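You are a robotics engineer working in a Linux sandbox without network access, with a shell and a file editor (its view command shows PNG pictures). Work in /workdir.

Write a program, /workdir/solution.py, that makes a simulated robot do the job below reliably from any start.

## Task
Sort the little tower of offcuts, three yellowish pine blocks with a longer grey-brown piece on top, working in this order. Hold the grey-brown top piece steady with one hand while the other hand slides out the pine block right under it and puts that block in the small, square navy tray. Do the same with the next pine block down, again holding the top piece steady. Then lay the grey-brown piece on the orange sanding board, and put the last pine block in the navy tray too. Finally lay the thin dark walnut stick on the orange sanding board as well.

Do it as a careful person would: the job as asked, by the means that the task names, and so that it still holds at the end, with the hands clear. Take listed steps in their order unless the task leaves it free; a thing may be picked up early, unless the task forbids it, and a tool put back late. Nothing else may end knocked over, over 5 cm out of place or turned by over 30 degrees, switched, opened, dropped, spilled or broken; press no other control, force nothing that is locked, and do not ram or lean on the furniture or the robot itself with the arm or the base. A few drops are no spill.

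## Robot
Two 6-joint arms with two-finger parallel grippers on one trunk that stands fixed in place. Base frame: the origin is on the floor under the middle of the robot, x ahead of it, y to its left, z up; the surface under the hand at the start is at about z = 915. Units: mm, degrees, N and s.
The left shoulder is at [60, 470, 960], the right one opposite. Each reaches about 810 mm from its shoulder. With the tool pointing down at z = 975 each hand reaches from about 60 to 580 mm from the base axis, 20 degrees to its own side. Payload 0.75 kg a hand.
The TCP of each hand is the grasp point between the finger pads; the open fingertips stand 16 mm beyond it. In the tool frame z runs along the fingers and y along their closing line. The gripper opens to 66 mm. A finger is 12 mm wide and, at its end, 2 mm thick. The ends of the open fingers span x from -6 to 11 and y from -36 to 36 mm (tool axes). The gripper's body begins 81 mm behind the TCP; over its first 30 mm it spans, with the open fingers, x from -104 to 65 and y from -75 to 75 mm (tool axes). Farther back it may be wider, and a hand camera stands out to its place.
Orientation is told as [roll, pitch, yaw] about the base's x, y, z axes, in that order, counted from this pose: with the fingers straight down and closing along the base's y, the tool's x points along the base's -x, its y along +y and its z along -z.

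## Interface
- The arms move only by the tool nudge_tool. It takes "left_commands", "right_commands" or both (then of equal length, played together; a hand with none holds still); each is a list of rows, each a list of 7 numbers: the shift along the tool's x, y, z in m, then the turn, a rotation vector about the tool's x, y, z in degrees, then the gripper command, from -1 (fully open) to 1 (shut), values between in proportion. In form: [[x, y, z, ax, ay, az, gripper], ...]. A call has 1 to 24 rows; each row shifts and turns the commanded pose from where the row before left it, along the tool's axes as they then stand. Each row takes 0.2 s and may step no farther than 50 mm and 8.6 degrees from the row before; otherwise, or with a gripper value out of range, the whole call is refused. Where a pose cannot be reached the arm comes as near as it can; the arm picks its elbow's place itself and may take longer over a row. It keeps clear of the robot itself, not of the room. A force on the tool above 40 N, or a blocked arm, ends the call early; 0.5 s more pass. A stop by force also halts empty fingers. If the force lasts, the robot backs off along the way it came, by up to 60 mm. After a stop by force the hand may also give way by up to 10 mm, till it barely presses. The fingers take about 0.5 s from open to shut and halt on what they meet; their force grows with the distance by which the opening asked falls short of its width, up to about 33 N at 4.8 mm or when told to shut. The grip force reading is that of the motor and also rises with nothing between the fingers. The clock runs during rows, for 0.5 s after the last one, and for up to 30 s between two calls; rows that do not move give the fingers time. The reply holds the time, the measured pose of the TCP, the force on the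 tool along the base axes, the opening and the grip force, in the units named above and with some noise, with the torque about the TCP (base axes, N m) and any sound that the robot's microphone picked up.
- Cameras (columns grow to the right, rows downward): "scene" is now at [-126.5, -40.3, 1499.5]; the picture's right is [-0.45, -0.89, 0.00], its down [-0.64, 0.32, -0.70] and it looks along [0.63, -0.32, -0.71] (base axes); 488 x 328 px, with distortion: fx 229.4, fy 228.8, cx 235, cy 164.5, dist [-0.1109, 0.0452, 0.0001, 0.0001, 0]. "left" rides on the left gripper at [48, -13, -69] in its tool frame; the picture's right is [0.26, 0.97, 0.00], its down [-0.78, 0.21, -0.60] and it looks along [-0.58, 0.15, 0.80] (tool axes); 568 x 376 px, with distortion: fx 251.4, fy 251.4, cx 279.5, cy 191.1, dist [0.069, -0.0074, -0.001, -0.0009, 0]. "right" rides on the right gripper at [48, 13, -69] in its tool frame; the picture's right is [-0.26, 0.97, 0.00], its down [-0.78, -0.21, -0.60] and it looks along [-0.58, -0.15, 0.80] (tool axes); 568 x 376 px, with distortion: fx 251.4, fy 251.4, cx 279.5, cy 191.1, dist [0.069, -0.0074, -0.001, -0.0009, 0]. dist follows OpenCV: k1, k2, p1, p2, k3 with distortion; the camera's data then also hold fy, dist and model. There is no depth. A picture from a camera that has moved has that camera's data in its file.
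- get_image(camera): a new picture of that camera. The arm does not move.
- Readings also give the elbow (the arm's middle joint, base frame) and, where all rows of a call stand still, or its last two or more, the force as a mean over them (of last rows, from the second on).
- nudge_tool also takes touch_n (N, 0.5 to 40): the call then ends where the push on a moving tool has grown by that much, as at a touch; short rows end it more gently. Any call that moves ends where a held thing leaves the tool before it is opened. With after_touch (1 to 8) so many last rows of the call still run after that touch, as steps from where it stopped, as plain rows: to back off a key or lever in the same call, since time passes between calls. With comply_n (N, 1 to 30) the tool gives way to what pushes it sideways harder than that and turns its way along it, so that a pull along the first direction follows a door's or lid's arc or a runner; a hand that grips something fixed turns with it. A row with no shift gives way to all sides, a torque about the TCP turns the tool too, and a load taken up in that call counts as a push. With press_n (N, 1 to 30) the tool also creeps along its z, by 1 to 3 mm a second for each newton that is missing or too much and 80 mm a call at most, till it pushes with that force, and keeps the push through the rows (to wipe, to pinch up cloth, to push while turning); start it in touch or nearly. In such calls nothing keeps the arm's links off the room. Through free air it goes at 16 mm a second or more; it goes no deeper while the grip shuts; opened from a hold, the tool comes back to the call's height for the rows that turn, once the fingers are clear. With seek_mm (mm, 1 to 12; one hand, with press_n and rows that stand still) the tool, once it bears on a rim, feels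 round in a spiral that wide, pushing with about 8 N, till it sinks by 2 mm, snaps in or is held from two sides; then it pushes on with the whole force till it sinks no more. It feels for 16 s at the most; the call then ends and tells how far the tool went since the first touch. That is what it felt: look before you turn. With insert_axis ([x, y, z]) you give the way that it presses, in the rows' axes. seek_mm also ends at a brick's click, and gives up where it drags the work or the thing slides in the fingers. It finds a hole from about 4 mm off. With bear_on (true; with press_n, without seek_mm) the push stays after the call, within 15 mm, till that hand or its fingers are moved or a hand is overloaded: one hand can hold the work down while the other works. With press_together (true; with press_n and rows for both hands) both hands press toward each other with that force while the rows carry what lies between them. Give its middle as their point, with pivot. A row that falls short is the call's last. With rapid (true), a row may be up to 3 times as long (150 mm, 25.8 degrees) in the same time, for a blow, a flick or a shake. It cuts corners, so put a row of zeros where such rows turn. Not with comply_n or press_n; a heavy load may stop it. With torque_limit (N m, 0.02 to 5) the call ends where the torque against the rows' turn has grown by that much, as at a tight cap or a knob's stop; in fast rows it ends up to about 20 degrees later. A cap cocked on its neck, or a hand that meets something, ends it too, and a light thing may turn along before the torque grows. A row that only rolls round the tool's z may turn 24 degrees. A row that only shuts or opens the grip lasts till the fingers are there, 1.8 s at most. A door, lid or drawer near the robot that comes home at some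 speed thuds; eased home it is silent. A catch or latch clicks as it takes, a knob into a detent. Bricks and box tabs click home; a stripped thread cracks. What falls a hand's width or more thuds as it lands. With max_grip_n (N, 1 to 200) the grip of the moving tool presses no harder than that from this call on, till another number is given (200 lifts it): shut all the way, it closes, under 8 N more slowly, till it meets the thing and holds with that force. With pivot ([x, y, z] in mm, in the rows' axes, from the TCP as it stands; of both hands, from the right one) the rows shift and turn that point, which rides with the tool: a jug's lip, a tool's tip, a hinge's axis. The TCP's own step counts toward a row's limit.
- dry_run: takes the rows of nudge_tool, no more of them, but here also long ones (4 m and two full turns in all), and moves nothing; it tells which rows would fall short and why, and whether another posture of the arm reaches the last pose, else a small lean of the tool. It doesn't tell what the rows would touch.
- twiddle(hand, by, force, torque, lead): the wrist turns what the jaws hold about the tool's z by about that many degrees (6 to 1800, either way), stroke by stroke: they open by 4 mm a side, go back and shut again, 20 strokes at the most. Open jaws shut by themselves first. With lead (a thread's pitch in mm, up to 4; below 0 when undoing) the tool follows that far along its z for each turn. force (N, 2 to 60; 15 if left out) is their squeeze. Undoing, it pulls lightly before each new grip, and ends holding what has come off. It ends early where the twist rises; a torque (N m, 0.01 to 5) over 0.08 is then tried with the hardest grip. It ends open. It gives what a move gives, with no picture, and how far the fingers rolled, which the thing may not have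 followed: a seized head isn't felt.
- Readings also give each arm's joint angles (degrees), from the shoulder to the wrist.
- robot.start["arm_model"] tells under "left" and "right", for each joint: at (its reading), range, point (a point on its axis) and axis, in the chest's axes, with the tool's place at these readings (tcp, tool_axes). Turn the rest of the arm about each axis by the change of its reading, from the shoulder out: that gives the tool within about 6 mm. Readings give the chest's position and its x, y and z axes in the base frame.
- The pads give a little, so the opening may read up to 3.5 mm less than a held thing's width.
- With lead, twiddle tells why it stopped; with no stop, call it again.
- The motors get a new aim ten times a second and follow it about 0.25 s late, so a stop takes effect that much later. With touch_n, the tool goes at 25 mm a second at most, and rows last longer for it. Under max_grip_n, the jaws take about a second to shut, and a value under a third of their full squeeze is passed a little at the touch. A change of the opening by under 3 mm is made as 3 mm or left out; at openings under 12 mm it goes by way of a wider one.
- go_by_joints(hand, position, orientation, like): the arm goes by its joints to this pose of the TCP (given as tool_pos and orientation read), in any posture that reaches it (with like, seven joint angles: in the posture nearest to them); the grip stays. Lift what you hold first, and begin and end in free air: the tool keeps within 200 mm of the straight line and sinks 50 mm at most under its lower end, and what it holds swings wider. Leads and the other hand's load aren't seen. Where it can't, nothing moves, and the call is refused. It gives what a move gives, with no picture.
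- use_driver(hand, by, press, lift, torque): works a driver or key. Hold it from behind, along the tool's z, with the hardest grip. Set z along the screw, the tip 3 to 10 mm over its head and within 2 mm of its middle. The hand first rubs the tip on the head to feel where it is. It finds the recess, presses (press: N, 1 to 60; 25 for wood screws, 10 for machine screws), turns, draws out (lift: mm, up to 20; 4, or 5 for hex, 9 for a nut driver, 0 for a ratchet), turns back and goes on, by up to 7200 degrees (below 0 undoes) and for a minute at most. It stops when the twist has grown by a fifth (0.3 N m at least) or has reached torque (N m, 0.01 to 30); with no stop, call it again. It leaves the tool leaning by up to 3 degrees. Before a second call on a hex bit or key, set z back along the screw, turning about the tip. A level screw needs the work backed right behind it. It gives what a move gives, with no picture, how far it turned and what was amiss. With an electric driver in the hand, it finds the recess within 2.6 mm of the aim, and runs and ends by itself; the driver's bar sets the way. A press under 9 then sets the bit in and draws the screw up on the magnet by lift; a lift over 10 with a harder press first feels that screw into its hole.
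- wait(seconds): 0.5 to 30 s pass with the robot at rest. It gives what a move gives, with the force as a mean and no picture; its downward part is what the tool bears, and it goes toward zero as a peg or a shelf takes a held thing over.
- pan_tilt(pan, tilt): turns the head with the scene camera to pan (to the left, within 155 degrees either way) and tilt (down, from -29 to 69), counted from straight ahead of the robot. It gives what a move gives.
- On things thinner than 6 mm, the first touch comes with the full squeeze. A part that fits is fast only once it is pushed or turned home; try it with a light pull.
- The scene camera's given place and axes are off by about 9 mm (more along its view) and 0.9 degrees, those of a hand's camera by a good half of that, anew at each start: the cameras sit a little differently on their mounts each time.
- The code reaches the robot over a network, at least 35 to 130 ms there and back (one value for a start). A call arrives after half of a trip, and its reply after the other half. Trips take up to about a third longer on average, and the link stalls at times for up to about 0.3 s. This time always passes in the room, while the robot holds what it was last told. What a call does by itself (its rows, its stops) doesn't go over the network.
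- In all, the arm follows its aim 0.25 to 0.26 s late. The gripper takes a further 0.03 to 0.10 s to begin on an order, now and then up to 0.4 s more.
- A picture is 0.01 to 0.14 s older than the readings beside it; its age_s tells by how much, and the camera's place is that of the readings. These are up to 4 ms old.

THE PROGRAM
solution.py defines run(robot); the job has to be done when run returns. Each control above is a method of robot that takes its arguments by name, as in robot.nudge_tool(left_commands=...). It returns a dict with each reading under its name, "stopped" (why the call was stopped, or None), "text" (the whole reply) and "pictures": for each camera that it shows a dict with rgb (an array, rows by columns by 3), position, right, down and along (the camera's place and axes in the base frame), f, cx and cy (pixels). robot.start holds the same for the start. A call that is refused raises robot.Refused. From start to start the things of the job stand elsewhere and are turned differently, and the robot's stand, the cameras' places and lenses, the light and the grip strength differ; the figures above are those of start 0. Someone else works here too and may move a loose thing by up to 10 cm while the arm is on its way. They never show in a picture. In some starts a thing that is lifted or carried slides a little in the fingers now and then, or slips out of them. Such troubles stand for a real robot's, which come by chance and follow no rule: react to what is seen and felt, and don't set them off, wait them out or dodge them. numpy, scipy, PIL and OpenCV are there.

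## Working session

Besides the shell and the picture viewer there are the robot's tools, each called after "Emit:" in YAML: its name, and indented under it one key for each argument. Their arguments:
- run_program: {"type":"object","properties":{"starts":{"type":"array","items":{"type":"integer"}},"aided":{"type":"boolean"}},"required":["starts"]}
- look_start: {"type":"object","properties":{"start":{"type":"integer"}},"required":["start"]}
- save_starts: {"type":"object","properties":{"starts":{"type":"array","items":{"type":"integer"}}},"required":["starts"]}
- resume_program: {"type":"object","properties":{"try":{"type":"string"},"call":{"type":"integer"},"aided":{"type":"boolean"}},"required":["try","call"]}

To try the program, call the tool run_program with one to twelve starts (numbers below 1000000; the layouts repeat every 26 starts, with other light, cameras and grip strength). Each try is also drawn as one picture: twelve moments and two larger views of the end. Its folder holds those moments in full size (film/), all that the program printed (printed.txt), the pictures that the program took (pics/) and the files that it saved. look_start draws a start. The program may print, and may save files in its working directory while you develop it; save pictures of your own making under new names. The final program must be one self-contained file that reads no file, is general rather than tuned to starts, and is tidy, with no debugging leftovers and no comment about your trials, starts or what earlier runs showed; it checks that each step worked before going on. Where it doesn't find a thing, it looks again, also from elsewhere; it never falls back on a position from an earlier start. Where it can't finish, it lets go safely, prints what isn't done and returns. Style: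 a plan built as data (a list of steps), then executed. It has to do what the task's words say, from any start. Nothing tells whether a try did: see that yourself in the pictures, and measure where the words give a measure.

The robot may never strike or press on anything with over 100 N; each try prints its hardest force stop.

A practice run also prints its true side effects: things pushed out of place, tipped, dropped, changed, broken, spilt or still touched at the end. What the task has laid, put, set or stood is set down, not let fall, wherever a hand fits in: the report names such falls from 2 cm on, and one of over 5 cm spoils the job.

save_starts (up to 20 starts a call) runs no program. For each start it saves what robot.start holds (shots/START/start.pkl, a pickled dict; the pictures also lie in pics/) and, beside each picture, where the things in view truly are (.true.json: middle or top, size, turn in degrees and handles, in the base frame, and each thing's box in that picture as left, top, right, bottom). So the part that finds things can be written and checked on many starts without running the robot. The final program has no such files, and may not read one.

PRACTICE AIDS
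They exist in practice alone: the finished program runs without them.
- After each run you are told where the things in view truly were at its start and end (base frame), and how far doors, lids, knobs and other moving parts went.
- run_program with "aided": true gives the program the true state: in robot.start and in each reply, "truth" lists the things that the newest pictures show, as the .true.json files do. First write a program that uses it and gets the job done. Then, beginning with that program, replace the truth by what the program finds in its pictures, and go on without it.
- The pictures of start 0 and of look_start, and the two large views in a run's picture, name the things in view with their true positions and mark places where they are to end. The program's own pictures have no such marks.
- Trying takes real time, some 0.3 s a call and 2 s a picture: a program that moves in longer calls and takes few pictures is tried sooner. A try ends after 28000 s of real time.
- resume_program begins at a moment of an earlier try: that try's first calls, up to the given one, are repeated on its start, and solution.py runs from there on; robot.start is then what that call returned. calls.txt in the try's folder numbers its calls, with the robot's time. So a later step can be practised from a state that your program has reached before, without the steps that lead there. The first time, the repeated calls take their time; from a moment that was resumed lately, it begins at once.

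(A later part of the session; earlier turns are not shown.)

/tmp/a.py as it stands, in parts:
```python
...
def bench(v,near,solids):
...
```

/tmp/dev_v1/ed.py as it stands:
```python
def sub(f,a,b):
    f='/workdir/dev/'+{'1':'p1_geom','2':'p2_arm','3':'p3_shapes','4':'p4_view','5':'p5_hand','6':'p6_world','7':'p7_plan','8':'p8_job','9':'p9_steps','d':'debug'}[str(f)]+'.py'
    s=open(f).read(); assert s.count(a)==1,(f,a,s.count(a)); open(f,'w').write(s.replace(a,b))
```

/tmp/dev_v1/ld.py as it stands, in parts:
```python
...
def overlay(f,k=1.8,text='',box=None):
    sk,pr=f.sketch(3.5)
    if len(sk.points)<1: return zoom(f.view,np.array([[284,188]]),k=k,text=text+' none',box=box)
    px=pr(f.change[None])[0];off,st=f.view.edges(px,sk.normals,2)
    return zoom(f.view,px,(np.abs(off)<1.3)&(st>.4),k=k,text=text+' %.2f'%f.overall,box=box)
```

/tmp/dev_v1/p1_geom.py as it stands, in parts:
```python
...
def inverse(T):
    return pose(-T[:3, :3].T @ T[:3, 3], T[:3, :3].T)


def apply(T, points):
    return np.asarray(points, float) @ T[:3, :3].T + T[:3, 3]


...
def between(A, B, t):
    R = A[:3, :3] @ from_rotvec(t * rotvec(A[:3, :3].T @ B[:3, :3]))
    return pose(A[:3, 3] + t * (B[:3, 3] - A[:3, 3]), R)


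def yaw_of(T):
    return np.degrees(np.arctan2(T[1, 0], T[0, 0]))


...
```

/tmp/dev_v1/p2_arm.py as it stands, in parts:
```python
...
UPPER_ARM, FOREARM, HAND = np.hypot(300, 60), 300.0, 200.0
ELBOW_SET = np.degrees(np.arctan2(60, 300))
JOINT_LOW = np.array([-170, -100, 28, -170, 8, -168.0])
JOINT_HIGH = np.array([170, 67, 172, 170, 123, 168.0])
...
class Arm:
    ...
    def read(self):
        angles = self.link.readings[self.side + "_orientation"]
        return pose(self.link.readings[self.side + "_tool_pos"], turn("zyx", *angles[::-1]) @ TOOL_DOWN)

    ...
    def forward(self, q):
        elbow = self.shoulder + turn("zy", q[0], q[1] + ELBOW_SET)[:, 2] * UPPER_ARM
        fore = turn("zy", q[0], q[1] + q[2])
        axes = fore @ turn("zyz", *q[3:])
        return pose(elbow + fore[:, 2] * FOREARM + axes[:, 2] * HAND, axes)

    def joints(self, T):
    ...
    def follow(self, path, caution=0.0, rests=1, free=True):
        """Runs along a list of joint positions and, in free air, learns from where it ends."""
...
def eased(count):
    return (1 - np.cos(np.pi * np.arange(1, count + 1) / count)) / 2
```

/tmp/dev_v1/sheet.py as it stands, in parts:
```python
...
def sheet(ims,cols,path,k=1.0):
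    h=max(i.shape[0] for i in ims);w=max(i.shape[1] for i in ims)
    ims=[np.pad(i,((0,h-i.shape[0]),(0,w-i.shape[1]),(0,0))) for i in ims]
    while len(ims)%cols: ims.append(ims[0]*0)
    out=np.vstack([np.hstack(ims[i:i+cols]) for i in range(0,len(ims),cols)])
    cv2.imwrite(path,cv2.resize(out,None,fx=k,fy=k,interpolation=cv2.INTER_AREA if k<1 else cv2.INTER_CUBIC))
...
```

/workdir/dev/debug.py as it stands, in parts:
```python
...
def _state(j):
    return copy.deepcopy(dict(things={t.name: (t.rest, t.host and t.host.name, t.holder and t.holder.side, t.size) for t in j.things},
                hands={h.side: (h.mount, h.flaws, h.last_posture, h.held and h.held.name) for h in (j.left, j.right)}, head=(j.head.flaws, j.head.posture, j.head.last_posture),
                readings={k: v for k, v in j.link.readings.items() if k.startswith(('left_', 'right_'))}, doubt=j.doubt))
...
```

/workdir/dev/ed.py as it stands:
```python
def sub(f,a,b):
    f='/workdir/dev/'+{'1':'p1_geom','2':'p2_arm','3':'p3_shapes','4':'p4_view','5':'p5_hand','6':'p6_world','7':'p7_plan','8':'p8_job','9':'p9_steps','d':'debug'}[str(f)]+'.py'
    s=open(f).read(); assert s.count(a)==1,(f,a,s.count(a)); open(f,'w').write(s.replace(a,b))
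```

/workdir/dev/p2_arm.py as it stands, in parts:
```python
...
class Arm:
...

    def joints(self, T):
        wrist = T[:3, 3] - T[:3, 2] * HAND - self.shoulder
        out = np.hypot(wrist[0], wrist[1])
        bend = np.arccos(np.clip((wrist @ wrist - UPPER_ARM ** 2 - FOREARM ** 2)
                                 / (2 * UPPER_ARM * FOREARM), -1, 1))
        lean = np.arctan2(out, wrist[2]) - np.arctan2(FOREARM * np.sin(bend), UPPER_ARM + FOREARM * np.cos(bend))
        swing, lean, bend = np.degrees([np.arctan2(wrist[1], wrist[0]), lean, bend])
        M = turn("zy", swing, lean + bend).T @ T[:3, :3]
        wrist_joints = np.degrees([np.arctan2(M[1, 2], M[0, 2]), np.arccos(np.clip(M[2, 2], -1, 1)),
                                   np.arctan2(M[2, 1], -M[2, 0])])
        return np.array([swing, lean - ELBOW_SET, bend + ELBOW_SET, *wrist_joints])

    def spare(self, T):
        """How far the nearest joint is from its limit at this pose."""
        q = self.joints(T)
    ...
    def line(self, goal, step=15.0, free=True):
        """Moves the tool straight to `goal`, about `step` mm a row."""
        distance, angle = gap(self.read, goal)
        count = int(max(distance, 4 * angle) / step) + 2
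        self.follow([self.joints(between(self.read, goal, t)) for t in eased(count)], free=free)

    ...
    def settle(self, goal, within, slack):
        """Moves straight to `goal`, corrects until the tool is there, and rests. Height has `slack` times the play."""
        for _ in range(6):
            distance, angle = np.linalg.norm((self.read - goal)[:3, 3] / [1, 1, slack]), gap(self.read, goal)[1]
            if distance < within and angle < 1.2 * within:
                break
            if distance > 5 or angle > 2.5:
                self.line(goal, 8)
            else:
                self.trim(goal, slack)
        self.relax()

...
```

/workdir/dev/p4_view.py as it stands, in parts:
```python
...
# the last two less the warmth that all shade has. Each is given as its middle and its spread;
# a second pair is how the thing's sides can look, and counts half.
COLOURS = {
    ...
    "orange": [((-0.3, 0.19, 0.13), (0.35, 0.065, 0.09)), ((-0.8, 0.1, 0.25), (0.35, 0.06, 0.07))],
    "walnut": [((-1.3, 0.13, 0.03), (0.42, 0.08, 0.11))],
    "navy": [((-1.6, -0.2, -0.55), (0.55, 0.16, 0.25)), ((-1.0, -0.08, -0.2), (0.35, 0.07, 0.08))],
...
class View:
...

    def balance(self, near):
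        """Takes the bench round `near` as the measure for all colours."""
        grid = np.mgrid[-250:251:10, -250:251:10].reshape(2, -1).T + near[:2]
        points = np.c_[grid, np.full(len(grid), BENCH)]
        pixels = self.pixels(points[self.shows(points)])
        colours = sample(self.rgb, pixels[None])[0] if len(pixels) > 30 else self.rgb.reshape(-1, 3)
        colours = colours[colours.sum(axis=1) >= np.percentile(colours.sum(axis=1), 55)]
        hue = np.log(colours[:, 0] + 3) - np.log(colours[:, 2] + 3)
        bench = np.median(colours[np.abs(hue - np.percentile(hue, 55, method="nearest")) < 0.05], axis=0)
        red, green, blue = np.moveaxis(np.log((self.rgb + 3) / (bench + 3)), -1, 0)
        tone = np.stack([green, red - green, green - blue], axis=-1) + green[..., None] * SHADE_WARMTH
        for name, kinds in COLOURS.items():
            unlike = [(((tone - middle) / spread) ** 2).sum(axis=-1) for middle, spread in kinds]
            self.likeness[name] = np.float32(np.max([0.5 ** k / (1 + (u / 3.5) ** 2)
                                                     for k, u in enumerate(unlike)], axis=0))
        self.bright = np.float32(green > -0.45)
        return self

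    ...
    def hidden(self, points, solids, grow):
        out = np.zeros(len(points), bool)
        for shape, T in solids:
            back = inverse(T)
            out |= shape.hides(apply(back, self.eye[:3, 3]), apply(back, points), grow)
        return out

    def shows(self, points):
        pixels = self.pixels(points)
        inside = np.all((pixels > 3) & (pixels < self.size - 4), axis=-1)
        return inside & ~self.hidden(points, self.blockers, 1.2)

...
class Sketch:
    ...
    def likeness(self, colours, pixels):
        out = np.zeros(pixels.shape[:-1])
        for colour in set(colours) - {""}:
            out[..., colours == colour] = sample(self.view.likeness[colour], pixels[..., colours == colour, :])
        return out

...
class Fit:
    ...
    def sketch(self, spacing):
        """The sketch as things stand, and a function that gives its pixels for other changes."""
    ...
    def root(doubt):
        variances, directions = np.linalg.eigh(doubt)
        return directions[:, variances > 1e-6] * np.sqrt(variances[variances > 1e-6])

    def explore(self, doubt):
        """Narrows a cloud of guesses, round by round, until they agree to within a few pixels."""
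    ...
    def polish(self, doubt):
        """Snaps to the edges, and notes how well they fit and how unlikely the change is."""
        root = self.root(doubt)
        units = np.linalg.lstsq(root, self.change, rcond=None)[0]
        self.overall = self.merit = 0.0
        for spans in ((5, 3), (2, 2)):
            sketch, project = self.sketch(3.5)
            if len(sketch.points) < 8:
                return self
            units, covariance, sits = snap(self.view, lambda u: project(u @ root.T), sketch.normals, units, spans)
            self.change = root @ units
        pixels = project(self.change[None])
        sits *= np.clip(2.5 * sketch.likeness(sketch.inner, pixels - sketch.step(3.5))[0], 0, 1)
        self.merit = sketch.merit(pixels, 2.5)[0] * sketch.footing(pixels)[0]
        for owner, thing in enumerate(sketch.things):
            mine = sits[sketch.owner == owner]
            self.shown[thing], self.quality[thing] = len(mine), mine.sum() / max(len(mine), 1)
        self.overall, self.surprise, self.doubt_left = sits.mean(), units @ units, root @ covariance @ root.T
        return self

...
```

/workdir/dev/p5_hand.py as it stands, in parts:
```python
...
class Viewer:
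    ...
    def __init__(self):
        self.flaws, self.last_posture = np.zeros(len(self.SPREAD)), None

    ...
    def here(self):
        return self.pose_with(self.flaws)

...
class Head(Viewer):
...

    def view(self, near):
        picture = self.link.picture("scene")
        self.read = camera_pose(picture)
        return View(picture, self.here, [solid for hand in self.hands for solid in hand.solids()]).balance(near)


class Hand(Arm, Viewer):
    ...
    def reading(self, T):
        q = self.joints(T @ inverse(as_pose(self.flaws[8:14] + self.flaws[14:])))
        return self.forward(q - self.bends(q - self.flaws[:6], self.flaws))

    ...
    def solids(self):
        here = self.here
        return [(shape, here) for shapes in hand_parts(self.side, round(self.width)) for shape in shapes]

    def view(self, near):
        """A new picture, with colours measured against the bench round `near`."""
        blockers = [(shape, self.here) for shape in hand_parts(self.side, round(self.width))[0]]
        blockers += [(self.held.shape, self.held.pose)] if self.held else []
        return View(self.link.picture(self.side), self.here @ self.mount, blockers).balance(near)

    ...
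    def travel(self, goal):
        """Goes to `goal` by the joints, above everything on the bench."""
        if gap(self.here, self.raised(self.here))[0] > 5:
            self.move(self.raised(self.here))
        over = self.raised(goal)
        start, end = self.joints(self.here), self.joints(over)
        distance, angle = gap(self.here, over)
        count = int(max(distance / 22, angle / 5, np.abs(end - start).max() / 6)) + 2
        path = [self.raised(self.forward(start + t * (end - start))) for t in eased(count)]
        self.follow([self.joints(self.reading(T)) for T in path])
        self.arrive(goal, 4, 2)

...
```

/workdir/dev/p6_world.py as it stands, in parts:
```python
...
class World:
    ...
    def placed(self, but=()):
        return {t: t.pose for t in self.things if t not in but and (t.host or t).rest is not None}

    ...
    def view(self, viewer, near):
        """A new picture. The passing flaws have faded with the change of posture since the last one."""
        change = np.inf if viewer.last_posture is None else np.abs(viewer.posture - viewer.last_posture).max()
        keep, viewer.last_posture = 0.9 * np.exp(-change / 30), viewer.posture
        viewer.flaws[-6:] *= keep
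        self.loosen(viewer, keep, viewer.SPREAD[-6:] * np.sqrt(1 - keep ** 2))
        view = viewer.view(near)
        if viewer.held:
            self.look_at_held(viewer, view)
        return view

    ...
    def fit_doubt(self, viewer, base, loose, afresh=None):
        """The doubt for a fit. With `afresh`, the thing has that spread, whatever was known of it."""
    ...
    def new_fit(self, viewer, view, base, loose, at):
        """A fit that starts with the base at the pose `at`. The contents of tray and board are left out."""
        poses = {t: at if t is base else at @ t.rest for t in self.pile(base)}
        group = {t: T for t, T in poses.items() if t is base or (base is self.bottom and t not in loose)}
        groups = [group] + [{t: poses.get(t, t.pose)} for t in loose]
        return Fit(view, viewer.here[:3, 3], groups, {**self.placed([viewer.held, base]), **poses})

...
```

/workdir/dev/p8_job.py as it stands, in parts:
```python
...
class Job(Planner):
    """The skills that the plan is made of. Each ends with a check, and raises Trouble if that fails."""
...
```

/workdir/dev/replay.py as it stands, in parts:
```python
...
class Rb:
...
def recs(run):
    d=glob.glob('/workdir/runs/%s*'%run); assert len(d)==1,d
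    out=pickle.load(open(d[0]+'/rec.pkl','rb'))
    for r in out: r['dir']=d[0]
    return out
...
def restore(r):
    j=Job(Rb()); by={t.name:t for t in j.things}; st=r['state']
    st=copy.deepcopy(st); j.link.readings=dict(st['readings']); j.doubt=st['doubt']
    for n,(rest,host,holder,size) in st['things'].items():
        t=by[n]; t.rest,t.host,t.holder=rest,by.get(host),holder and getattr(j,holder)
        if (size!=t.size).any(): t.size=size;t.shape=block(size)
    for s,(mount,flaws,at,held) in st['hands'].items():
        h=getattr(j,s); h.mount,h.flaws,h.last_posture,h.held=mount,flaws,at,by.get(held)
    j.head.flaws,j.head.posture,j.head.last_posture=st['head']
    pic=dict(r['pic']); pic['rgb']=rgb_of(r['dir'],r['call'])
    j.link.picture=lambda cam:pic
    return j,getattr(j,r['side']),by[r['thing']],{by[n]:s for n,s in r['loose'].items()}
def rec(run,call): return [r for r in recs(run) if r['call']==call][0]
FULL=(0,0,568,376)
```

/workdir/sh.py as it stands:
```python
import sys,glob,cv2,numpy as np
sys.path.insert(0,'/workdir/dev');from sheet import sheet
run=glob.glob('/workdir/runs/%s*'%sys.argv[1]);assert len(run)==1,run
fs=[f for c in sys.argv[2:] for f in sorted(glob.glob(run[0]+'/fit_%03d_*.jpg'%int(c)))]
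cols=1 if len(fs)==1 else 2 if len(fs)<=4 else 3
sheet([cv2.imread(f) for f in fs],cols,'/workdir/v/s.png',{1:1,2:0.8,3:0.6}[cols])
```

```bash
cd /workdir; python - <<'E'
exec(open('/workdir/dev/ed.py').read())
sub(4,'''# a second pair is how the thing's sides can look, and counts half.''','''# further pairs are how the thing's sides, ends or shaded parts can look, and count half.''')
sub(4,'''"walnut": [((-1.3, 0.13, 0.03), (0.42, 0.08, 0.11))],''','''"walnut": [((-1.3, 0.13, 0.03), (0.42, 0.08, 0.11)), ((-1.8, -0.05, -0.14), (0.25, 0.05, 0.05)),
               ((-2.4, 0.22, 0.1), (0.4, 0.06, 0.12))],''')
sub(4,'''    def balance(self, near):
        """Takes the bench round `near` as the measure for all colours."""''','''    def balance(self, near, solids, tints):
        """Takes the bare bench round `near` as the measure for all colours; `tints` collects how it has looked."""''')
sub(4,"points[self.shows(points)])\n        colours","points[self.shows(points) & ~self.hidden(points, solids, 4)])\n        colours")
sub(4,'''        bench = np.median(colours[np.abs(hue - np.percentile(hue, 55, method="nearest")) < 0.05], axis=0)
        red, green, blue = np.moveaxis(np.log((self.rgb + 3) / (bench + 3)), -1, 0)
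''','''        bench = np.median(colours[np.abs(hue - np.percentile(hue, 62, method="nearest")) < 0.05], axis=0) + 3
        tints.append(bench / bench[1])
        red, green, blue = np.moveaxis(np.log((self.rgb + 3) / (bench[1] * np.median(tints, axis=0))), -1, 0)
''')
sub(4,"[0.5 ** k / (1","[0.5 ** bool(k) / (1")
sub(4,'''        for owner, thing in enumerate(sketch.things):
            mine = sits[sketch.owner == owner]
            self.shown[thing], self.quality[thing] = len(mine), mine.sum() / max(len(mine), 1)
        self.overall, self.surprise, self.doubt_left = sits.mean(), units @ units, root @ covariance @ root.T
''','''        weight = np.where(sketch.inner == sketch.outer, 0.2 + 0.8 * sits, 1)
        for owner, thing in enumerate(sketch.things):
            mine = weight * (sketch.owner == owner)
            self.shown[thing], self.quality[thing] = np.count_nonzero(mine), mine @ sits / max(mine.sum(), 1)
        self.overall = np.average(sits, weights=weight)
        self.surprise, self.doubt_left = units @ units, root @ covariance @ root.T
''')
sub(4,'''"""Snaps to the edges, and notes how well they fit and how unlikely the change is."""''','''"""Snaps to the edges, and notes how well they fit and how unlikely the change is. Creases may not show."""''')
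sub(5,"self.flaws, self.last_posture = np.zeros(len(self.SPREAD)), None","self.flaws, self.last_posture, self.tints = np.zeros(len(self.SPREAD)), None, []")
sub(5,"    def view(self, near):\n        picture =","    def view(self):\n        picture =")
sub(5,"for solid in hand.solids()]).balance(near)","for solid in hand.solids()])")
sub(5,'''    def view(self, near):
        """A new picture, with colours measured against the bench round `near`."""
''','''    def view(self):
''')
sub(5,"self.here @ self.mount, blockers).balance(near)","self.here @ self.mount, blockers)")
sub(6,"view = viewer.view(near)","view = viewer.view().balance(near, [(t.shape, T) for t, T in self.placed().items()], viewer.tints)")
# reach
sub(2,'''    def joints(self, T):
        wrist''','''    def joints(self, T):
        """The joint angles for a pose; where it is too far out, the wrist stays behind."""
        wrist''')
sub(2,"/ (2 * UPPER_ARM * FOREARM), -1, 1))","/ (2 * UPPER_ARM * FOREARM), -1, np.cos(np.radians(JOINT_LOW[2] - ELBOW_SET))))")
sub(2,"return np.array([swing, lean - ELBOW_SET, bend + ELBOW_SET, *wrist_joints])","return np.array([swing, lean - ELBOW_SET, bend + ELBOW_SET, *wrist_joints])\n\n    def nearest(self, T):\n        return np.clip(self.joints(T), JOINT_LOW, JOINT_HIGH)")
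sub(2,"self.follow([self.joints(between(self.read, goal, t)) for t in eased(count)], free=free)","self.follow([self.nearest(between(self.read, goal, t)) for t in eased(count)], free=free)")
sub(2,'''        for _ in range(6):
            distance, angle = np''','''        goal = self.forward(self.nearest(goal))
        for _ in range(6):
            distance, angle = np''')
sub(5,"start, end = self.joints(self.here), self.joints(over)","start, end = self.joints(self.here), self.nearest(over)")
sub(5,"self.follow([self.joints(self.reading(T)) for T in path])","self.follow([self.nearest(self.reading(T)) for T in path])")
sub('d',"(h.mount, h.flaws, h.last_posture, h.held and h.held.name)","(h.mount, h.flaws, h.last_posture, h.held and h.held.name, h.tints)")
s=open('/workdir/dev/replay.py').read()
s=s.replace("for s,(mount,flaws,at,held) in st['hands'].items():\n        h=getattr(j,s);","for s,(mount,flaws,at,held,*more) in st['hands'].items():\n        h=getattr(j,s); h.tints=more[0] if more else [];")
open('/workdir/dev/replay.py','w').write(s)
E
python sh.py 012_start2 $(grep -A4 "== lay" runs/012_start2/log.txt | grep " look " | grep -o "^\[[0-9]*" | tr -d '[') ; cp v/s.png v/s1.png; python sh.py 012_start1 $(grep -A4 "== lay" runs/012_start1/log.txt | grep " look " | grep -o "^\[[0-9]*" | tr -d '['); grep -h "look l navy" runs/012_start[12]/log.txt | cut -c1-150
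```

```text
[16 24s]  look l navy tray  n1 q0.72 s4 nav0.72/125 corr 4.0 0.7 | err nav[ 0.5 -6.8  0.5] y0.4
[93 138s]  look l navy tray  n2 q0.66 s0 nav0.66/85 corr 0.4 0.3 | err nav[ 2.9 -2.9  0.5] y0.2 top[ 2.3 -2.7  0.3] y0.1
[96 142s]  look l navy tray  n2 q1.00 s0 nav1.00/98 corr 0.8 0.2 | err nav[ 2.8 -2.7  0.5] y0.2 top[ 1.  -2.8 -1.6] y0.6
[107 159s]  look l navy tray  n1 q0.88 s2 nav0.82/151 top0.99/79 corr 0.8 0.2 | err nav[ 2.3 -2.9  0.5] y0.1 top[ 1.7 -2.4 -0.7] y0.9
[171 245s]  look l navy tray  n2 q0.63 s3 nav0.63/82 corr 1.1 0.3 | err nav[ 1.1 -1.4  0.5] y-0.4 mid[ 2.7 -1.2  0.1] y0.4
[174 250s]  look l navy tray  n2 q0.98 s1 nav0.98/117 corr 1.1 0.1 | err nav[ 1.2 -1.1  0.5] y-0.3 mid[ 2.6 -2.9 -1.7] y0.1
[185 266s]  look l navy tray  n1 q0.89 s1 nav0.88/152 mid0.92/63 corr 0.5 0.1 | err nav[ 1.8 -1.6  0.5] y-0.3 mid[ 2.1 -1.8 -0.2] y-0.1
[228 333s]  look l navy tray  n2 q0.84 s1 nav0.84/73 corr 1.3 0.1 | err nav[ 2.  -2.   0.5] y-0.2 bot[ 1.8 -2.5  0.9] y0.4
[231 338s]  look l navy tray  n3 q0.98 s2 nav0.98/101 corr 1.8 0.2 | err nav[ 1.7 -1.6  0.5] y-0.1 bot[ 2.8 -2.7 -1.5] y-0.3
[243 355s]  look l navy tray  n1 q0.89 s0 nav0.87/134 bot0.96/37 corr 0.5 0.1 | err nav[ 2.  -2.1  0.5] y-0.1 bot[ 1.5 -2.3 -0.5] y0.7
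[16 24s]  look l navy tray  n1 q0.73 s3 nav0.73/125 corr 3.4 0.3 | err nav[ 2.3 -3.2  0.5] y0.5
[100 159s]  look l navy tray  n2 q0.73 s0 nav0.73/84 corr 0.6 0.2 | err nav[ 5.2 -2.5  0.5] y0.5 top[ 4.5 -1.9 -0.6] y0.4
[103 164s]  look l navy tray  n5 q0.56 s25 nav0.56/97 corr 9.1 0.8 | err nav[ 3.4 -0.8  0.5] y1.1 top[ 4.  -5.9  6.7] y0.5
[115 185s]  look l navy tray  n1 q0.99 s14 nav0.99/118 top0.99/60 corr 6.1 0.7 | err nav[ 2.5 -4.2  0.5] y0.9 top[ 4.4 -4.1 -1.7] y0.3
[179 287s]  look l navy tray  n2 q0.71 s1 nav0.71/60 corr 0.5 0.3 | err nav[ 2.9 -4.2  0.5] y0.6 mid[ 4.7 -3.6 -1.5] y0.7
[182 292s]  look l navy tray  n2 q0.98 s9 nav0.98/95 corr 3.7 0.6 | err nav[ 2.4 -3.9  0.5] y0.5 mid[ 3.4 -4.1 -0.9] y-0.2
[194 312s]  look l navy tray  n1 q0.93 s1 nav0.91/145 mid0.96/86 corr 2.1 0.2 | err nav[ 3.2 -4.   0.5] y0.6 mid[ 3.9 -4.7 -1.8] y-0.3
[258 412s]  look l navy tray  n2 q0.79 s0 nav0.79/55 corr 1.7 0.2 | err nav[ 3.7 -4.   0.5] y0.5 bot[ 3.5 -3.  -0.2] y-0.1
[261 417s]  look l navy tray  n3 q0.98 s1 nav0.98/85 corr 1.1 0.2 | err nav[ 3.6 -3.7  0.5] y0.5 bot[ 5.4 -4.3  0.6] y-0.4
[272 434s]  look l navy tray  n1 q0.97 s1 nav0.99/112 bot0.93/58 corr 0.6 0.0 | err nav[ 3.2 -3.5  0.5] y0.5 bot[ 4.7 -4.8 -2.4] y0.1
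```

```bash
cd /workdir; python sh.py 012_start2 16 100 103 179 182 258
```

```text
(no output)
```

View /workdir/v/s.png

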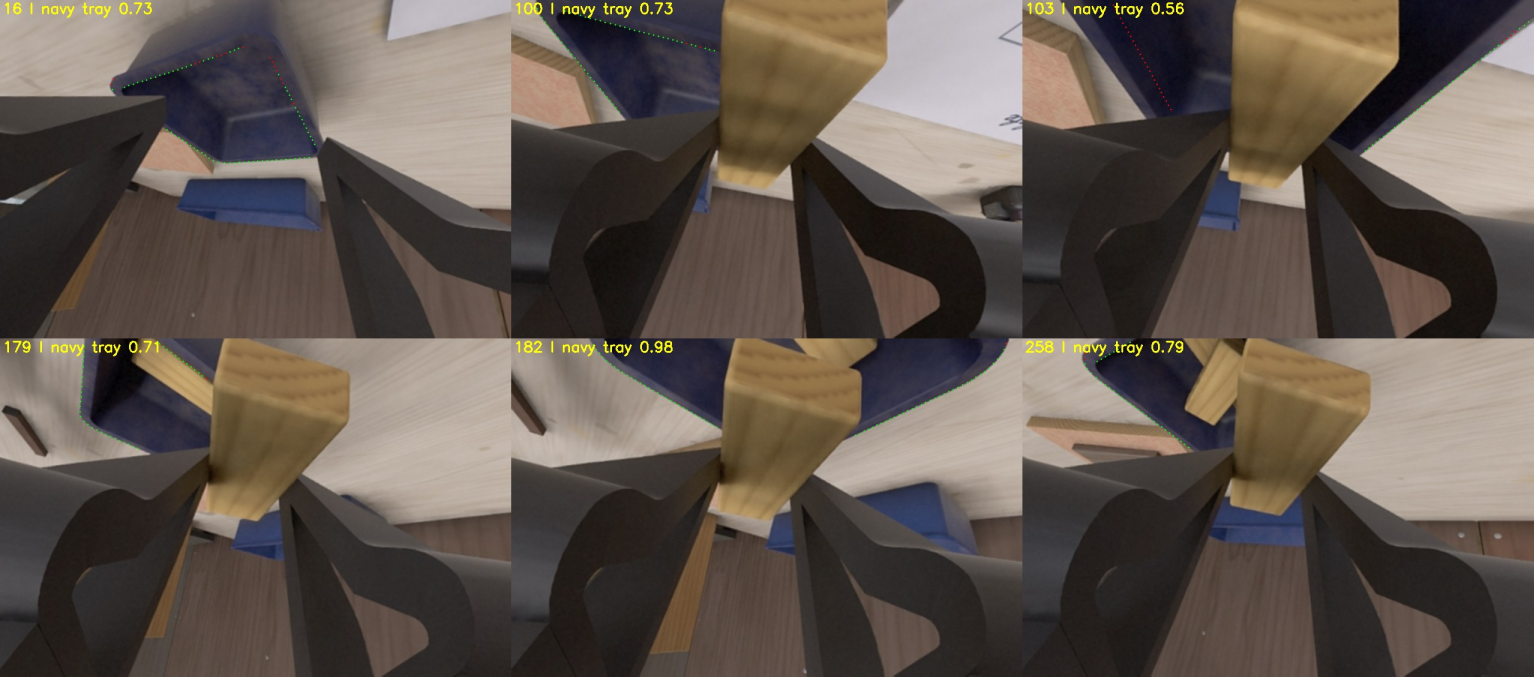

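```bash
cd /workdir; cat > /tmp/a.py <<'E'
exec(open('/workdir/dev/replay.py').read())
r=rec('012_start2',103); j,h,t,l=restore(r)
v=j.view(h,t.place); d=j.fit_doubt(h,t,{}); print(np.sqrt(np.diag(d)))
f=j.new_fit(h,v,t,{},t.pose); ims=[overlay(f,k=1.2,text='prior',box=FULL)]
f.explore(d); print(f.change); ims.append(overlay(f,k=1.2,text='explored',box=FULL))
f.polish(d); print(f.change,f.surprise); ims.append(overlay(f,k=1.2,text='polished',box=FULL))
ims.append(cv2.resize(cv2.cvtColor(np.uint8(255*v.likeness['navy']),8),None,fx=1.2,fy=1.2))
print([ (x['centre'],x['yaw']) for x in r['truth'] if 'navy' in x['name'] and 'centre' in x], t.place,yaw_of(t.pose), h.here[:3,3])
sheet(ims,2,'/workdir/v/s.png',1)
E
OMP_NUM_THREADS=1 python /tmp/a.py
```

```text
[2.1 2.  2.  0.5 0.5 0.6 1.7 1.7 0.  0.  0.  0.6]
[ 1.6  1.8 -8.   0.9  0.7 -0.2  0.2  2.1  0.   0.   0.  -0.5]
[ 0.9  3.2 -7.6  1.   0.6  0.  -0.3  1.1  0.   0.   0.  -0.6] 28.718629333532
[([579.0, 60.0, 942.0], 1.0)] [584.2  57.5 942.5] -178.53267665864976 [ 572.5   68.1 1015.4]
```

View /workdir/v/s.png

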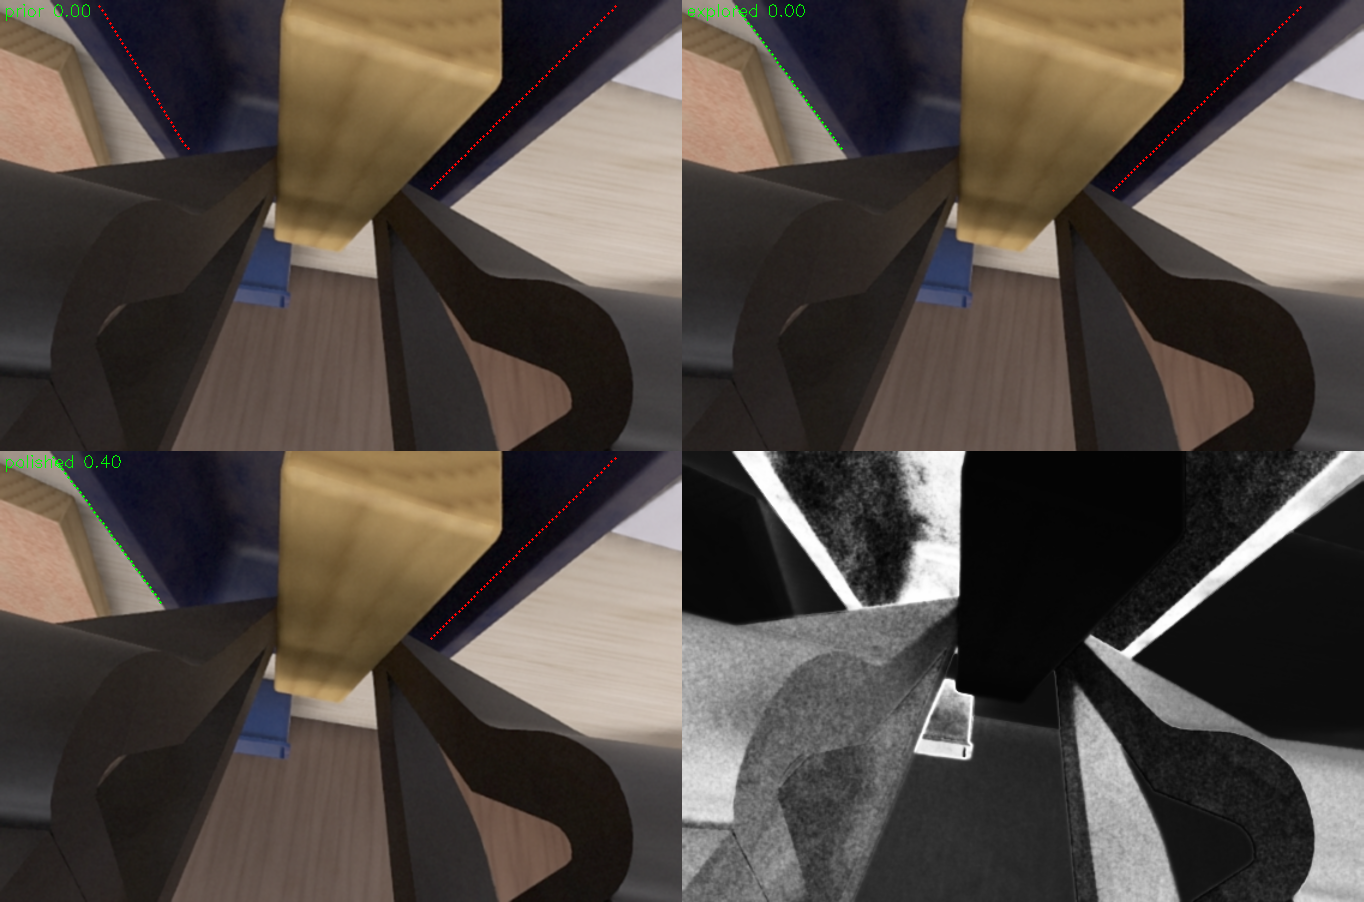

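```bash
cd /workdir; awk '$1>=97 && $1<=112' runs/012_start2/moves.txt | cut -c1-170; cat > /tmp/a.py <<'E'
exec(open('/workdir/dev/replay.py').read())
for run in ('012_start2','012_start8'):
  o=[]
  for r in recs(run):
    j=Job(Rb()); j.link.readings=r['state']['readings']; h=getattr(j,r['side'])
    o.append((r['call'],apply(inverse(h.read),r['pic']['position'])))
  for c,p in o:
    if np.abs(p*[1,0,1]-[47.8,0,-69.2]).max()>0.5 or c==103: print(run,c,p)
E
OMP_NUM_THREADS=1 python /tmp/a.py; grep -A12 "== lay" runs/012_start2/log.txt | head -16 | cut -c1-200
```

```text
97 152.8 left nudge_tool 5 [ 426.9  137.1 1019.8] h-89.2 d55.3 r0.0 aim-read [ 0.5  0.1 25. ] w 28.9 F [-1.0, -0.5, -9.9]
98 158.0 left nudge_tool 23 [ 499.6  106.  1032.8] h-2.1 d55.3 r0.3 aim-read [ 0.6 -2.  10.5] w 28.9 F [-14.0, 16.3, -7.2]
99 158.8 left nudge_tool 1 [ 499.6  105.9 1033.1] h-2.0 d55.2 r0.3 aim-read [ 0.1  0.8 17.7] w 28.9 F [-8.8, 9.1, -6.8]
101 163.0 left nudge_tool 14 [ 576.9   63.5 1004.1] h-2.8 d55.3 r-0.2 aim-read [ 1.7  1.6 12.4] w 28.9 F [-7.1, 8.0, 0.1]
102 163.8 left nudge_tool 1 [ 576.6   64.1 1017.5] h-3.0 d54.4 r-0.9 aim-read [0.2 0.3 9. ] w 28.9 F [-4.4, 4.2, 1.4]
104 166.3 left nudge_tool 3 [ 576.8   62.9 1003.8] h-2.2 d55.6 r-0.3 aim-read [-0.6  3.1 21.4] w 28.9 F [2.0, -1.6, -2.2]
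105 167.1 left nudge_tool 1 [ 577.    63.3 1003.8] h-2.2 d55.6 r-0.2 aim-read [-0.1  0.6 21.1] w 28.9 F [-1.2, 1.6, -1.2]
106 169.6 left nudge_tool 9 [580.6  58.4 944.1] h-2.4 d55.2 r-0.0 aim-read [ 0.9 -0.7  6.4] w 28.9 F [-4.4, 3.8, 2.7]
107 170.8 left nudge_tool 1 [581.2  57.2 946.3] h-2.5 d55.0 r-0.2 aim-read [ 1.2  0.8 19.7] w 28.9 F [15.1, -17.1, 5.1]
108 173.1 left nudge_tool 8 [581.8  59.7 933.2] h-2.2 d54.9 r0.0 aim-read [ 2.6  2.  35. ] w 28.9 F [25.7, -26.6, 3.0]
109 174.0 left nudge_tool 1 [581.5  59.8 931.6] h-2.1 d55.0 r0.0 aim-read [ 2.3 -0.7 23.5] w 28.9 F [10.5, -11.8, 0.8]
110 176.5 left nudge_tool 3 [581.7  59.7 931.9] h-2.1 d55.0 r0.0 aim-read [ 2.1 -0.6 23.2] w 39.0 F [-7.4, 6.9, -2.1]
111 179.4 left nudge_tool 11 [ 579.5   60.7 1000.1] h-2.6 d54.8 r-0.2 aim-read [0.3 1.2 9.1] w 39.0 F [2.6, -3.8, 3.1]
112 181.3 left nudge_tool 3 [ 578.9   61.4 1006.2] h-2.7 d54.5 r-0.5 aim-read [0.9 0.4 3.1] w 65.9 F [-9.5, 10.9, -1.7]
012_start2 103 [ 50.1 -13.2 -65.7]
012_start2 182 [ 46.9 -12.1 -68.7]
012_start2 204 [ 47.2  10.7 -68.6]
012_start2 209 [ 47.2  10.7 -68.4]
012_start2 214 [ 47.2  10.5 -68.9]
012_start2 218 [ 46.9  10.6 -68.5]
012_start2 234 [ 47.4  10.6 -68.6]
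012_start8 30 [ 47.4  10.5 -68.6]
012_start8 140 [ 47.6  10.2 -68.6]
012_start8 159 [ 47.8 -12.2 -68.7]
012_start8 236 [ 46.3  13.3 -67.4]
012_start8 239 [ 46.6  13.4 -67. ]
012_start8 250 [ 46.7  13.5 -67.5]
012_start8 275 [ 48.1 -12.7 -68.4]
012_start8 312 [ 45.8  13.2 -67.5]
012_start8 315 [ 46.   12.6 -67.6]
012_start8 327 [ 46.1  13.  -67.7]
[96 151s] == lay left navy tray
[96 151s]   spot worth 1.3 [582.7  57.5 938.7] h-2.2 d55.2 r0.0 drop 0
[100 159s]    held top pine block ['0.72'] moved [-0.2  0.   0.5] [0.1 0.  0.5] w 28.9
[100 159s]  look l navy tray  n2 q0.73 s0 nav0.73/84 corr 0.6 0.2 | err nav[ 5.2 -2.5  0.5] y0.5 top[ 4.5 -1.9 -0.6] y0.4
[100 159s]   spot worth 0.9 [583.   57.5 938.2] h-2.7 d55.2 r-0.1 drop 0
[103 164s]    held top pine block ['0.74'] moved [-0.2 -0.   0.2] [-0.1  0.  -0. ] w 28.9
[103 164s]  look l navy tray  n5 q0.56 s25 nav0.56/97 corr 9.1 0.8 | err nav[ 3.4 -0.8  0.5] y1.1 top[ 4.  -5.9  6.7] y0.5
[109 174s]   touch_down   above goal [ 0.1  0.5 -6.4] beyond 5.0
[115 185s]  look l navy tray  n1 q0.99 s14 nav0.99/118 top0.99/60 corr 6.1 0.7 | err nav[ 2.5 -4.2  0.5] y0.9 top[ 4.4 -4.1 -1.7] y0.3
[115 185s] == steady grey-brown piece
[120 190s]    held grey-brown piece ['0.67', '0.26'] moved [0. 0. 0.] [0. 0. 0.] w 39.0
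[120 190s]  look r bottom pine block  n3 q0.96 s0 bot0.95/18 mid0.99/5 corr 0.2 0.0 | err bot[ 4.7 -2.7  0. ] y0.4 gre[ 4.5 -2.9  0.6] y-0.4
[120 190s] == slide_out middle pine block
--
[175 281s] == lay left navy tray
[175 281s]   spot worth 4.1 [580.6  58.5 955.3] h-62.5 d55.1 r0.0 drop 5
```

```bash
cd /workdir; cp solution.py /tmp/sol_keep.py; cat > solution.py <<'E'
import numpy as np
def run(robot):
    r=robot.start
    print(r['time'],r['left_tool_pos'],r['left_joint angles'])
    for k in range(14):
        r=robot.get_image(camera='left')
        print(r['time'],r.get('left_tool_pos'),r.get('left_joint angles'),r['pictures']['left'].get('age_s'),np.round(r['pictures']['left']['position'],1))
    for k in range(5):
        r=robot.wait(seconds=0.5); print(r['time'],r['left_tool_pos'],r['left_joint angles'])
    robot.get_image(camera='left')
E
```

```text
(no output)
```

Emit:
resume_program:
  try: "012_start2"
  call: 101

```text
start 2: the program crashed; ended at 163 s after 1 calls; force stops 0; side effects: offcut dark is still touched; pine offcut is still touched; picture: runs/013_start2/film.png
truly, at the start (base frame, mm): grey offcut middle [420.0, 0.0, 966.0], turned -90.0 degrees; pine offcut middle [420.0, 0.0, 951.0], turned -90.0 degrees; small navy tray top [579.0, 60.0, 918.0], turned 1.0 degrees; pine offcut middle [420.0, 0.0, 934.0], turned -90.0 degrees; orange sanding board middle [670.0, -190.0, 924.0], turned -20.0 degrees; pine offcut middle [420.0, 0.0, 921.0], turned -90.0 degrees; short walnut trim middle [453.0, -205.0, 920.0], turned -78.0 degrees; drill chuck middle [472.0, 592.0, 1100.0], turned to 0.0 degrees (shut 0.0, open 360.0); router switch middle [347.0, 732.0, 1023.0], slid to 0.0 (shut 0.0, open 12.0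); trim router middle [400.0, 726.0, 1071.0], turned -78.0 degrees; thin side template middle [460.0, 342.0, 919.0], turned -94.0 degrees; cordless drill middle [551.0, 634.0, 1048.0], turned 28.0 degrees; pack two release button middle [513.0, 614.0, 948.0], slid to -0.0 (shut 0.0, open 4.0); battery pack middle [400.0, 726.0, 940.0], turned -78.0 degrees; battery pack middle [560.0, 639.0, 940.0], turned 28.0 degrees; brad nailer middle [709.0, 539.0, 1072.0], turned 115.0 degrees
truly, at the end (base frame, mm): grey offcut middle [420.0, -7.0, 973.0], turned -90.0 degrees; pine offcut middle [576.0, 63.0, 996.0], turned -3.0 degrees; small navy tray top [579.0, 60.0, 918.0], turned 1.0 degrees; pine offcut middle [420.0, 0.0, 934.0], turned -90.0 degrees; orange sanding board middle [670.0, -190.0, 924.0], turned -20.0 degrees; pine offcut middle [420.0, 0.0, 921.0], turned -90.0 degrees; short walnut trim middle [453.0, -205.0, 920.0], turned -78.0 degrees; small navy tray middle [579.0, 60.0, 942.0], turned 1.0 degrees; thin side template middle [460.0, 342.0, 919.0], turned -94.0 degrees; blue parts tray middle [920.0, -100.0, 954.0], turned -90.0 degrees
truly, parts that move: drill chuck turns from 0 (shut) to 360 (open) degrees: 0 at the start, 0 to 0 on the way, 0 at the end; router switch slides from 0 (shut) to 12 (open) mm: 0 at the start, 0 to 0 on the way, 0 at the end; pack two release button slides from 0 (shut) to 4 (open) mm: -0 at the start, -0 to -0 on the way, -0 at the end
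163.0 [575.3, 67.2, 1004.8] [45.1, 57.2, 0.0, 14.0, -23.9, 83.3, 40.3]
Traceback (most recent call last):
  File "solution.py", line 7, in run
    print(r['time'],r.get('left_tool_pos'),r.get('left_joint angles'),r['pictures']['left'].get('age_s'),np.round(r['pictures']['left']['position'],1))
          ~^^^^^^^^
KeyError: 'time'
```

```bash
cd /workdir; cp /tmp/sol_keep.py solution.py; cat > /tmp/a.py <<'E'
import pickle,glob,re,numpy as np
np.set_printoptions(precision=1,suppress=True)
rows=[]
for d in glob.glob('/workdir/runs/012_*'):
    F={int(l.split()[0]):eval(l.split(' F ')[1]) for l in open(d+'/moves.txt')}
    for e in pickle.load(open(d+'/joints.pkl','rb')):
        rows.append((e['both'][e['side']][3],np.linalg.norm(F[e['call']])))
        if d.endswith('7') and e['call']>293: print(e['call'],e['both']['right'],F[e['call']])
a=np.array(rows)
for lo,hi in zip([0,20,25,30,35,40,50,60,80],[20,25,30,35,40,50,60,80,180]):
    m=(a[:,0]>=lo)&(a[:,0]<hi)
    if m.any(): print(lo,hi,m.sum(),a[m,1].mean().round(1),a[m,1].max().round(1))
E
python /tmp/a.py
```

```text
295 [36.5, 46.9, 0.0, 40.1, -15.0, 48.3, 20.9] [-27.3, -22.2, -7.7]
296 [36.5, 46.9, 0.0, 40.0, -15.3, 48.2, 21.0] [-0.6, -0.8, -2.4]
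298 [36.5, 46.9, 0.0, 40.0, -15.3, 48.3, 21.0] [-18.6, -13.9, -8.8]
299 [36.8, 47.1, 0.0, 47.0, -17.6, 41.4, 24.1] [-13.9, -12.6, -0.7]
300 [36.8, 47.1, 0.0, 47.0, -17.6, 41.3, 24.2] [18.8, 14.6, 3.9]
301 [36.7, 47.2, 0.0, 48.3, -17.8, 39.7, 24.6] [-1.5, 0.3, 8.0]
302 [36.8, 47.3, 0.0, 48.1, -17.8, 39.8, 24.7] [12.0, 7.8, 1.8]
303 [36.8, 47.2, 0.0, 48.0, -17.9, 39.9, 24.8] [-8.2, -6.3, -3.2]
304 [36.8, 46.7, 0.0, 40.6, -15.5, 47.1, 21.5] [-12.5, -8.3, -1.5]
305 [36.8, 47.0, 0.0, 39.9, -16.0, 47.9, 21.8] [-24.5, -18.9, -5.5]
306 [36.9, 45.0, 0.0, 42.0, -16.5, 47.3, 22.5] [-25.7, -20.2, -7.6]
0 20 32 9.5 24.8
20 25 5 18.1 27.1
25 30 5 18.1 35.7
30 35 17 19.3 31.2
35 40 23 20.6 37.1
40 50 66 19.0 36.0
50 60 91 15.4 32.4
60 80 138 10.9 28.6
80 180 580 7.6 20.5
```

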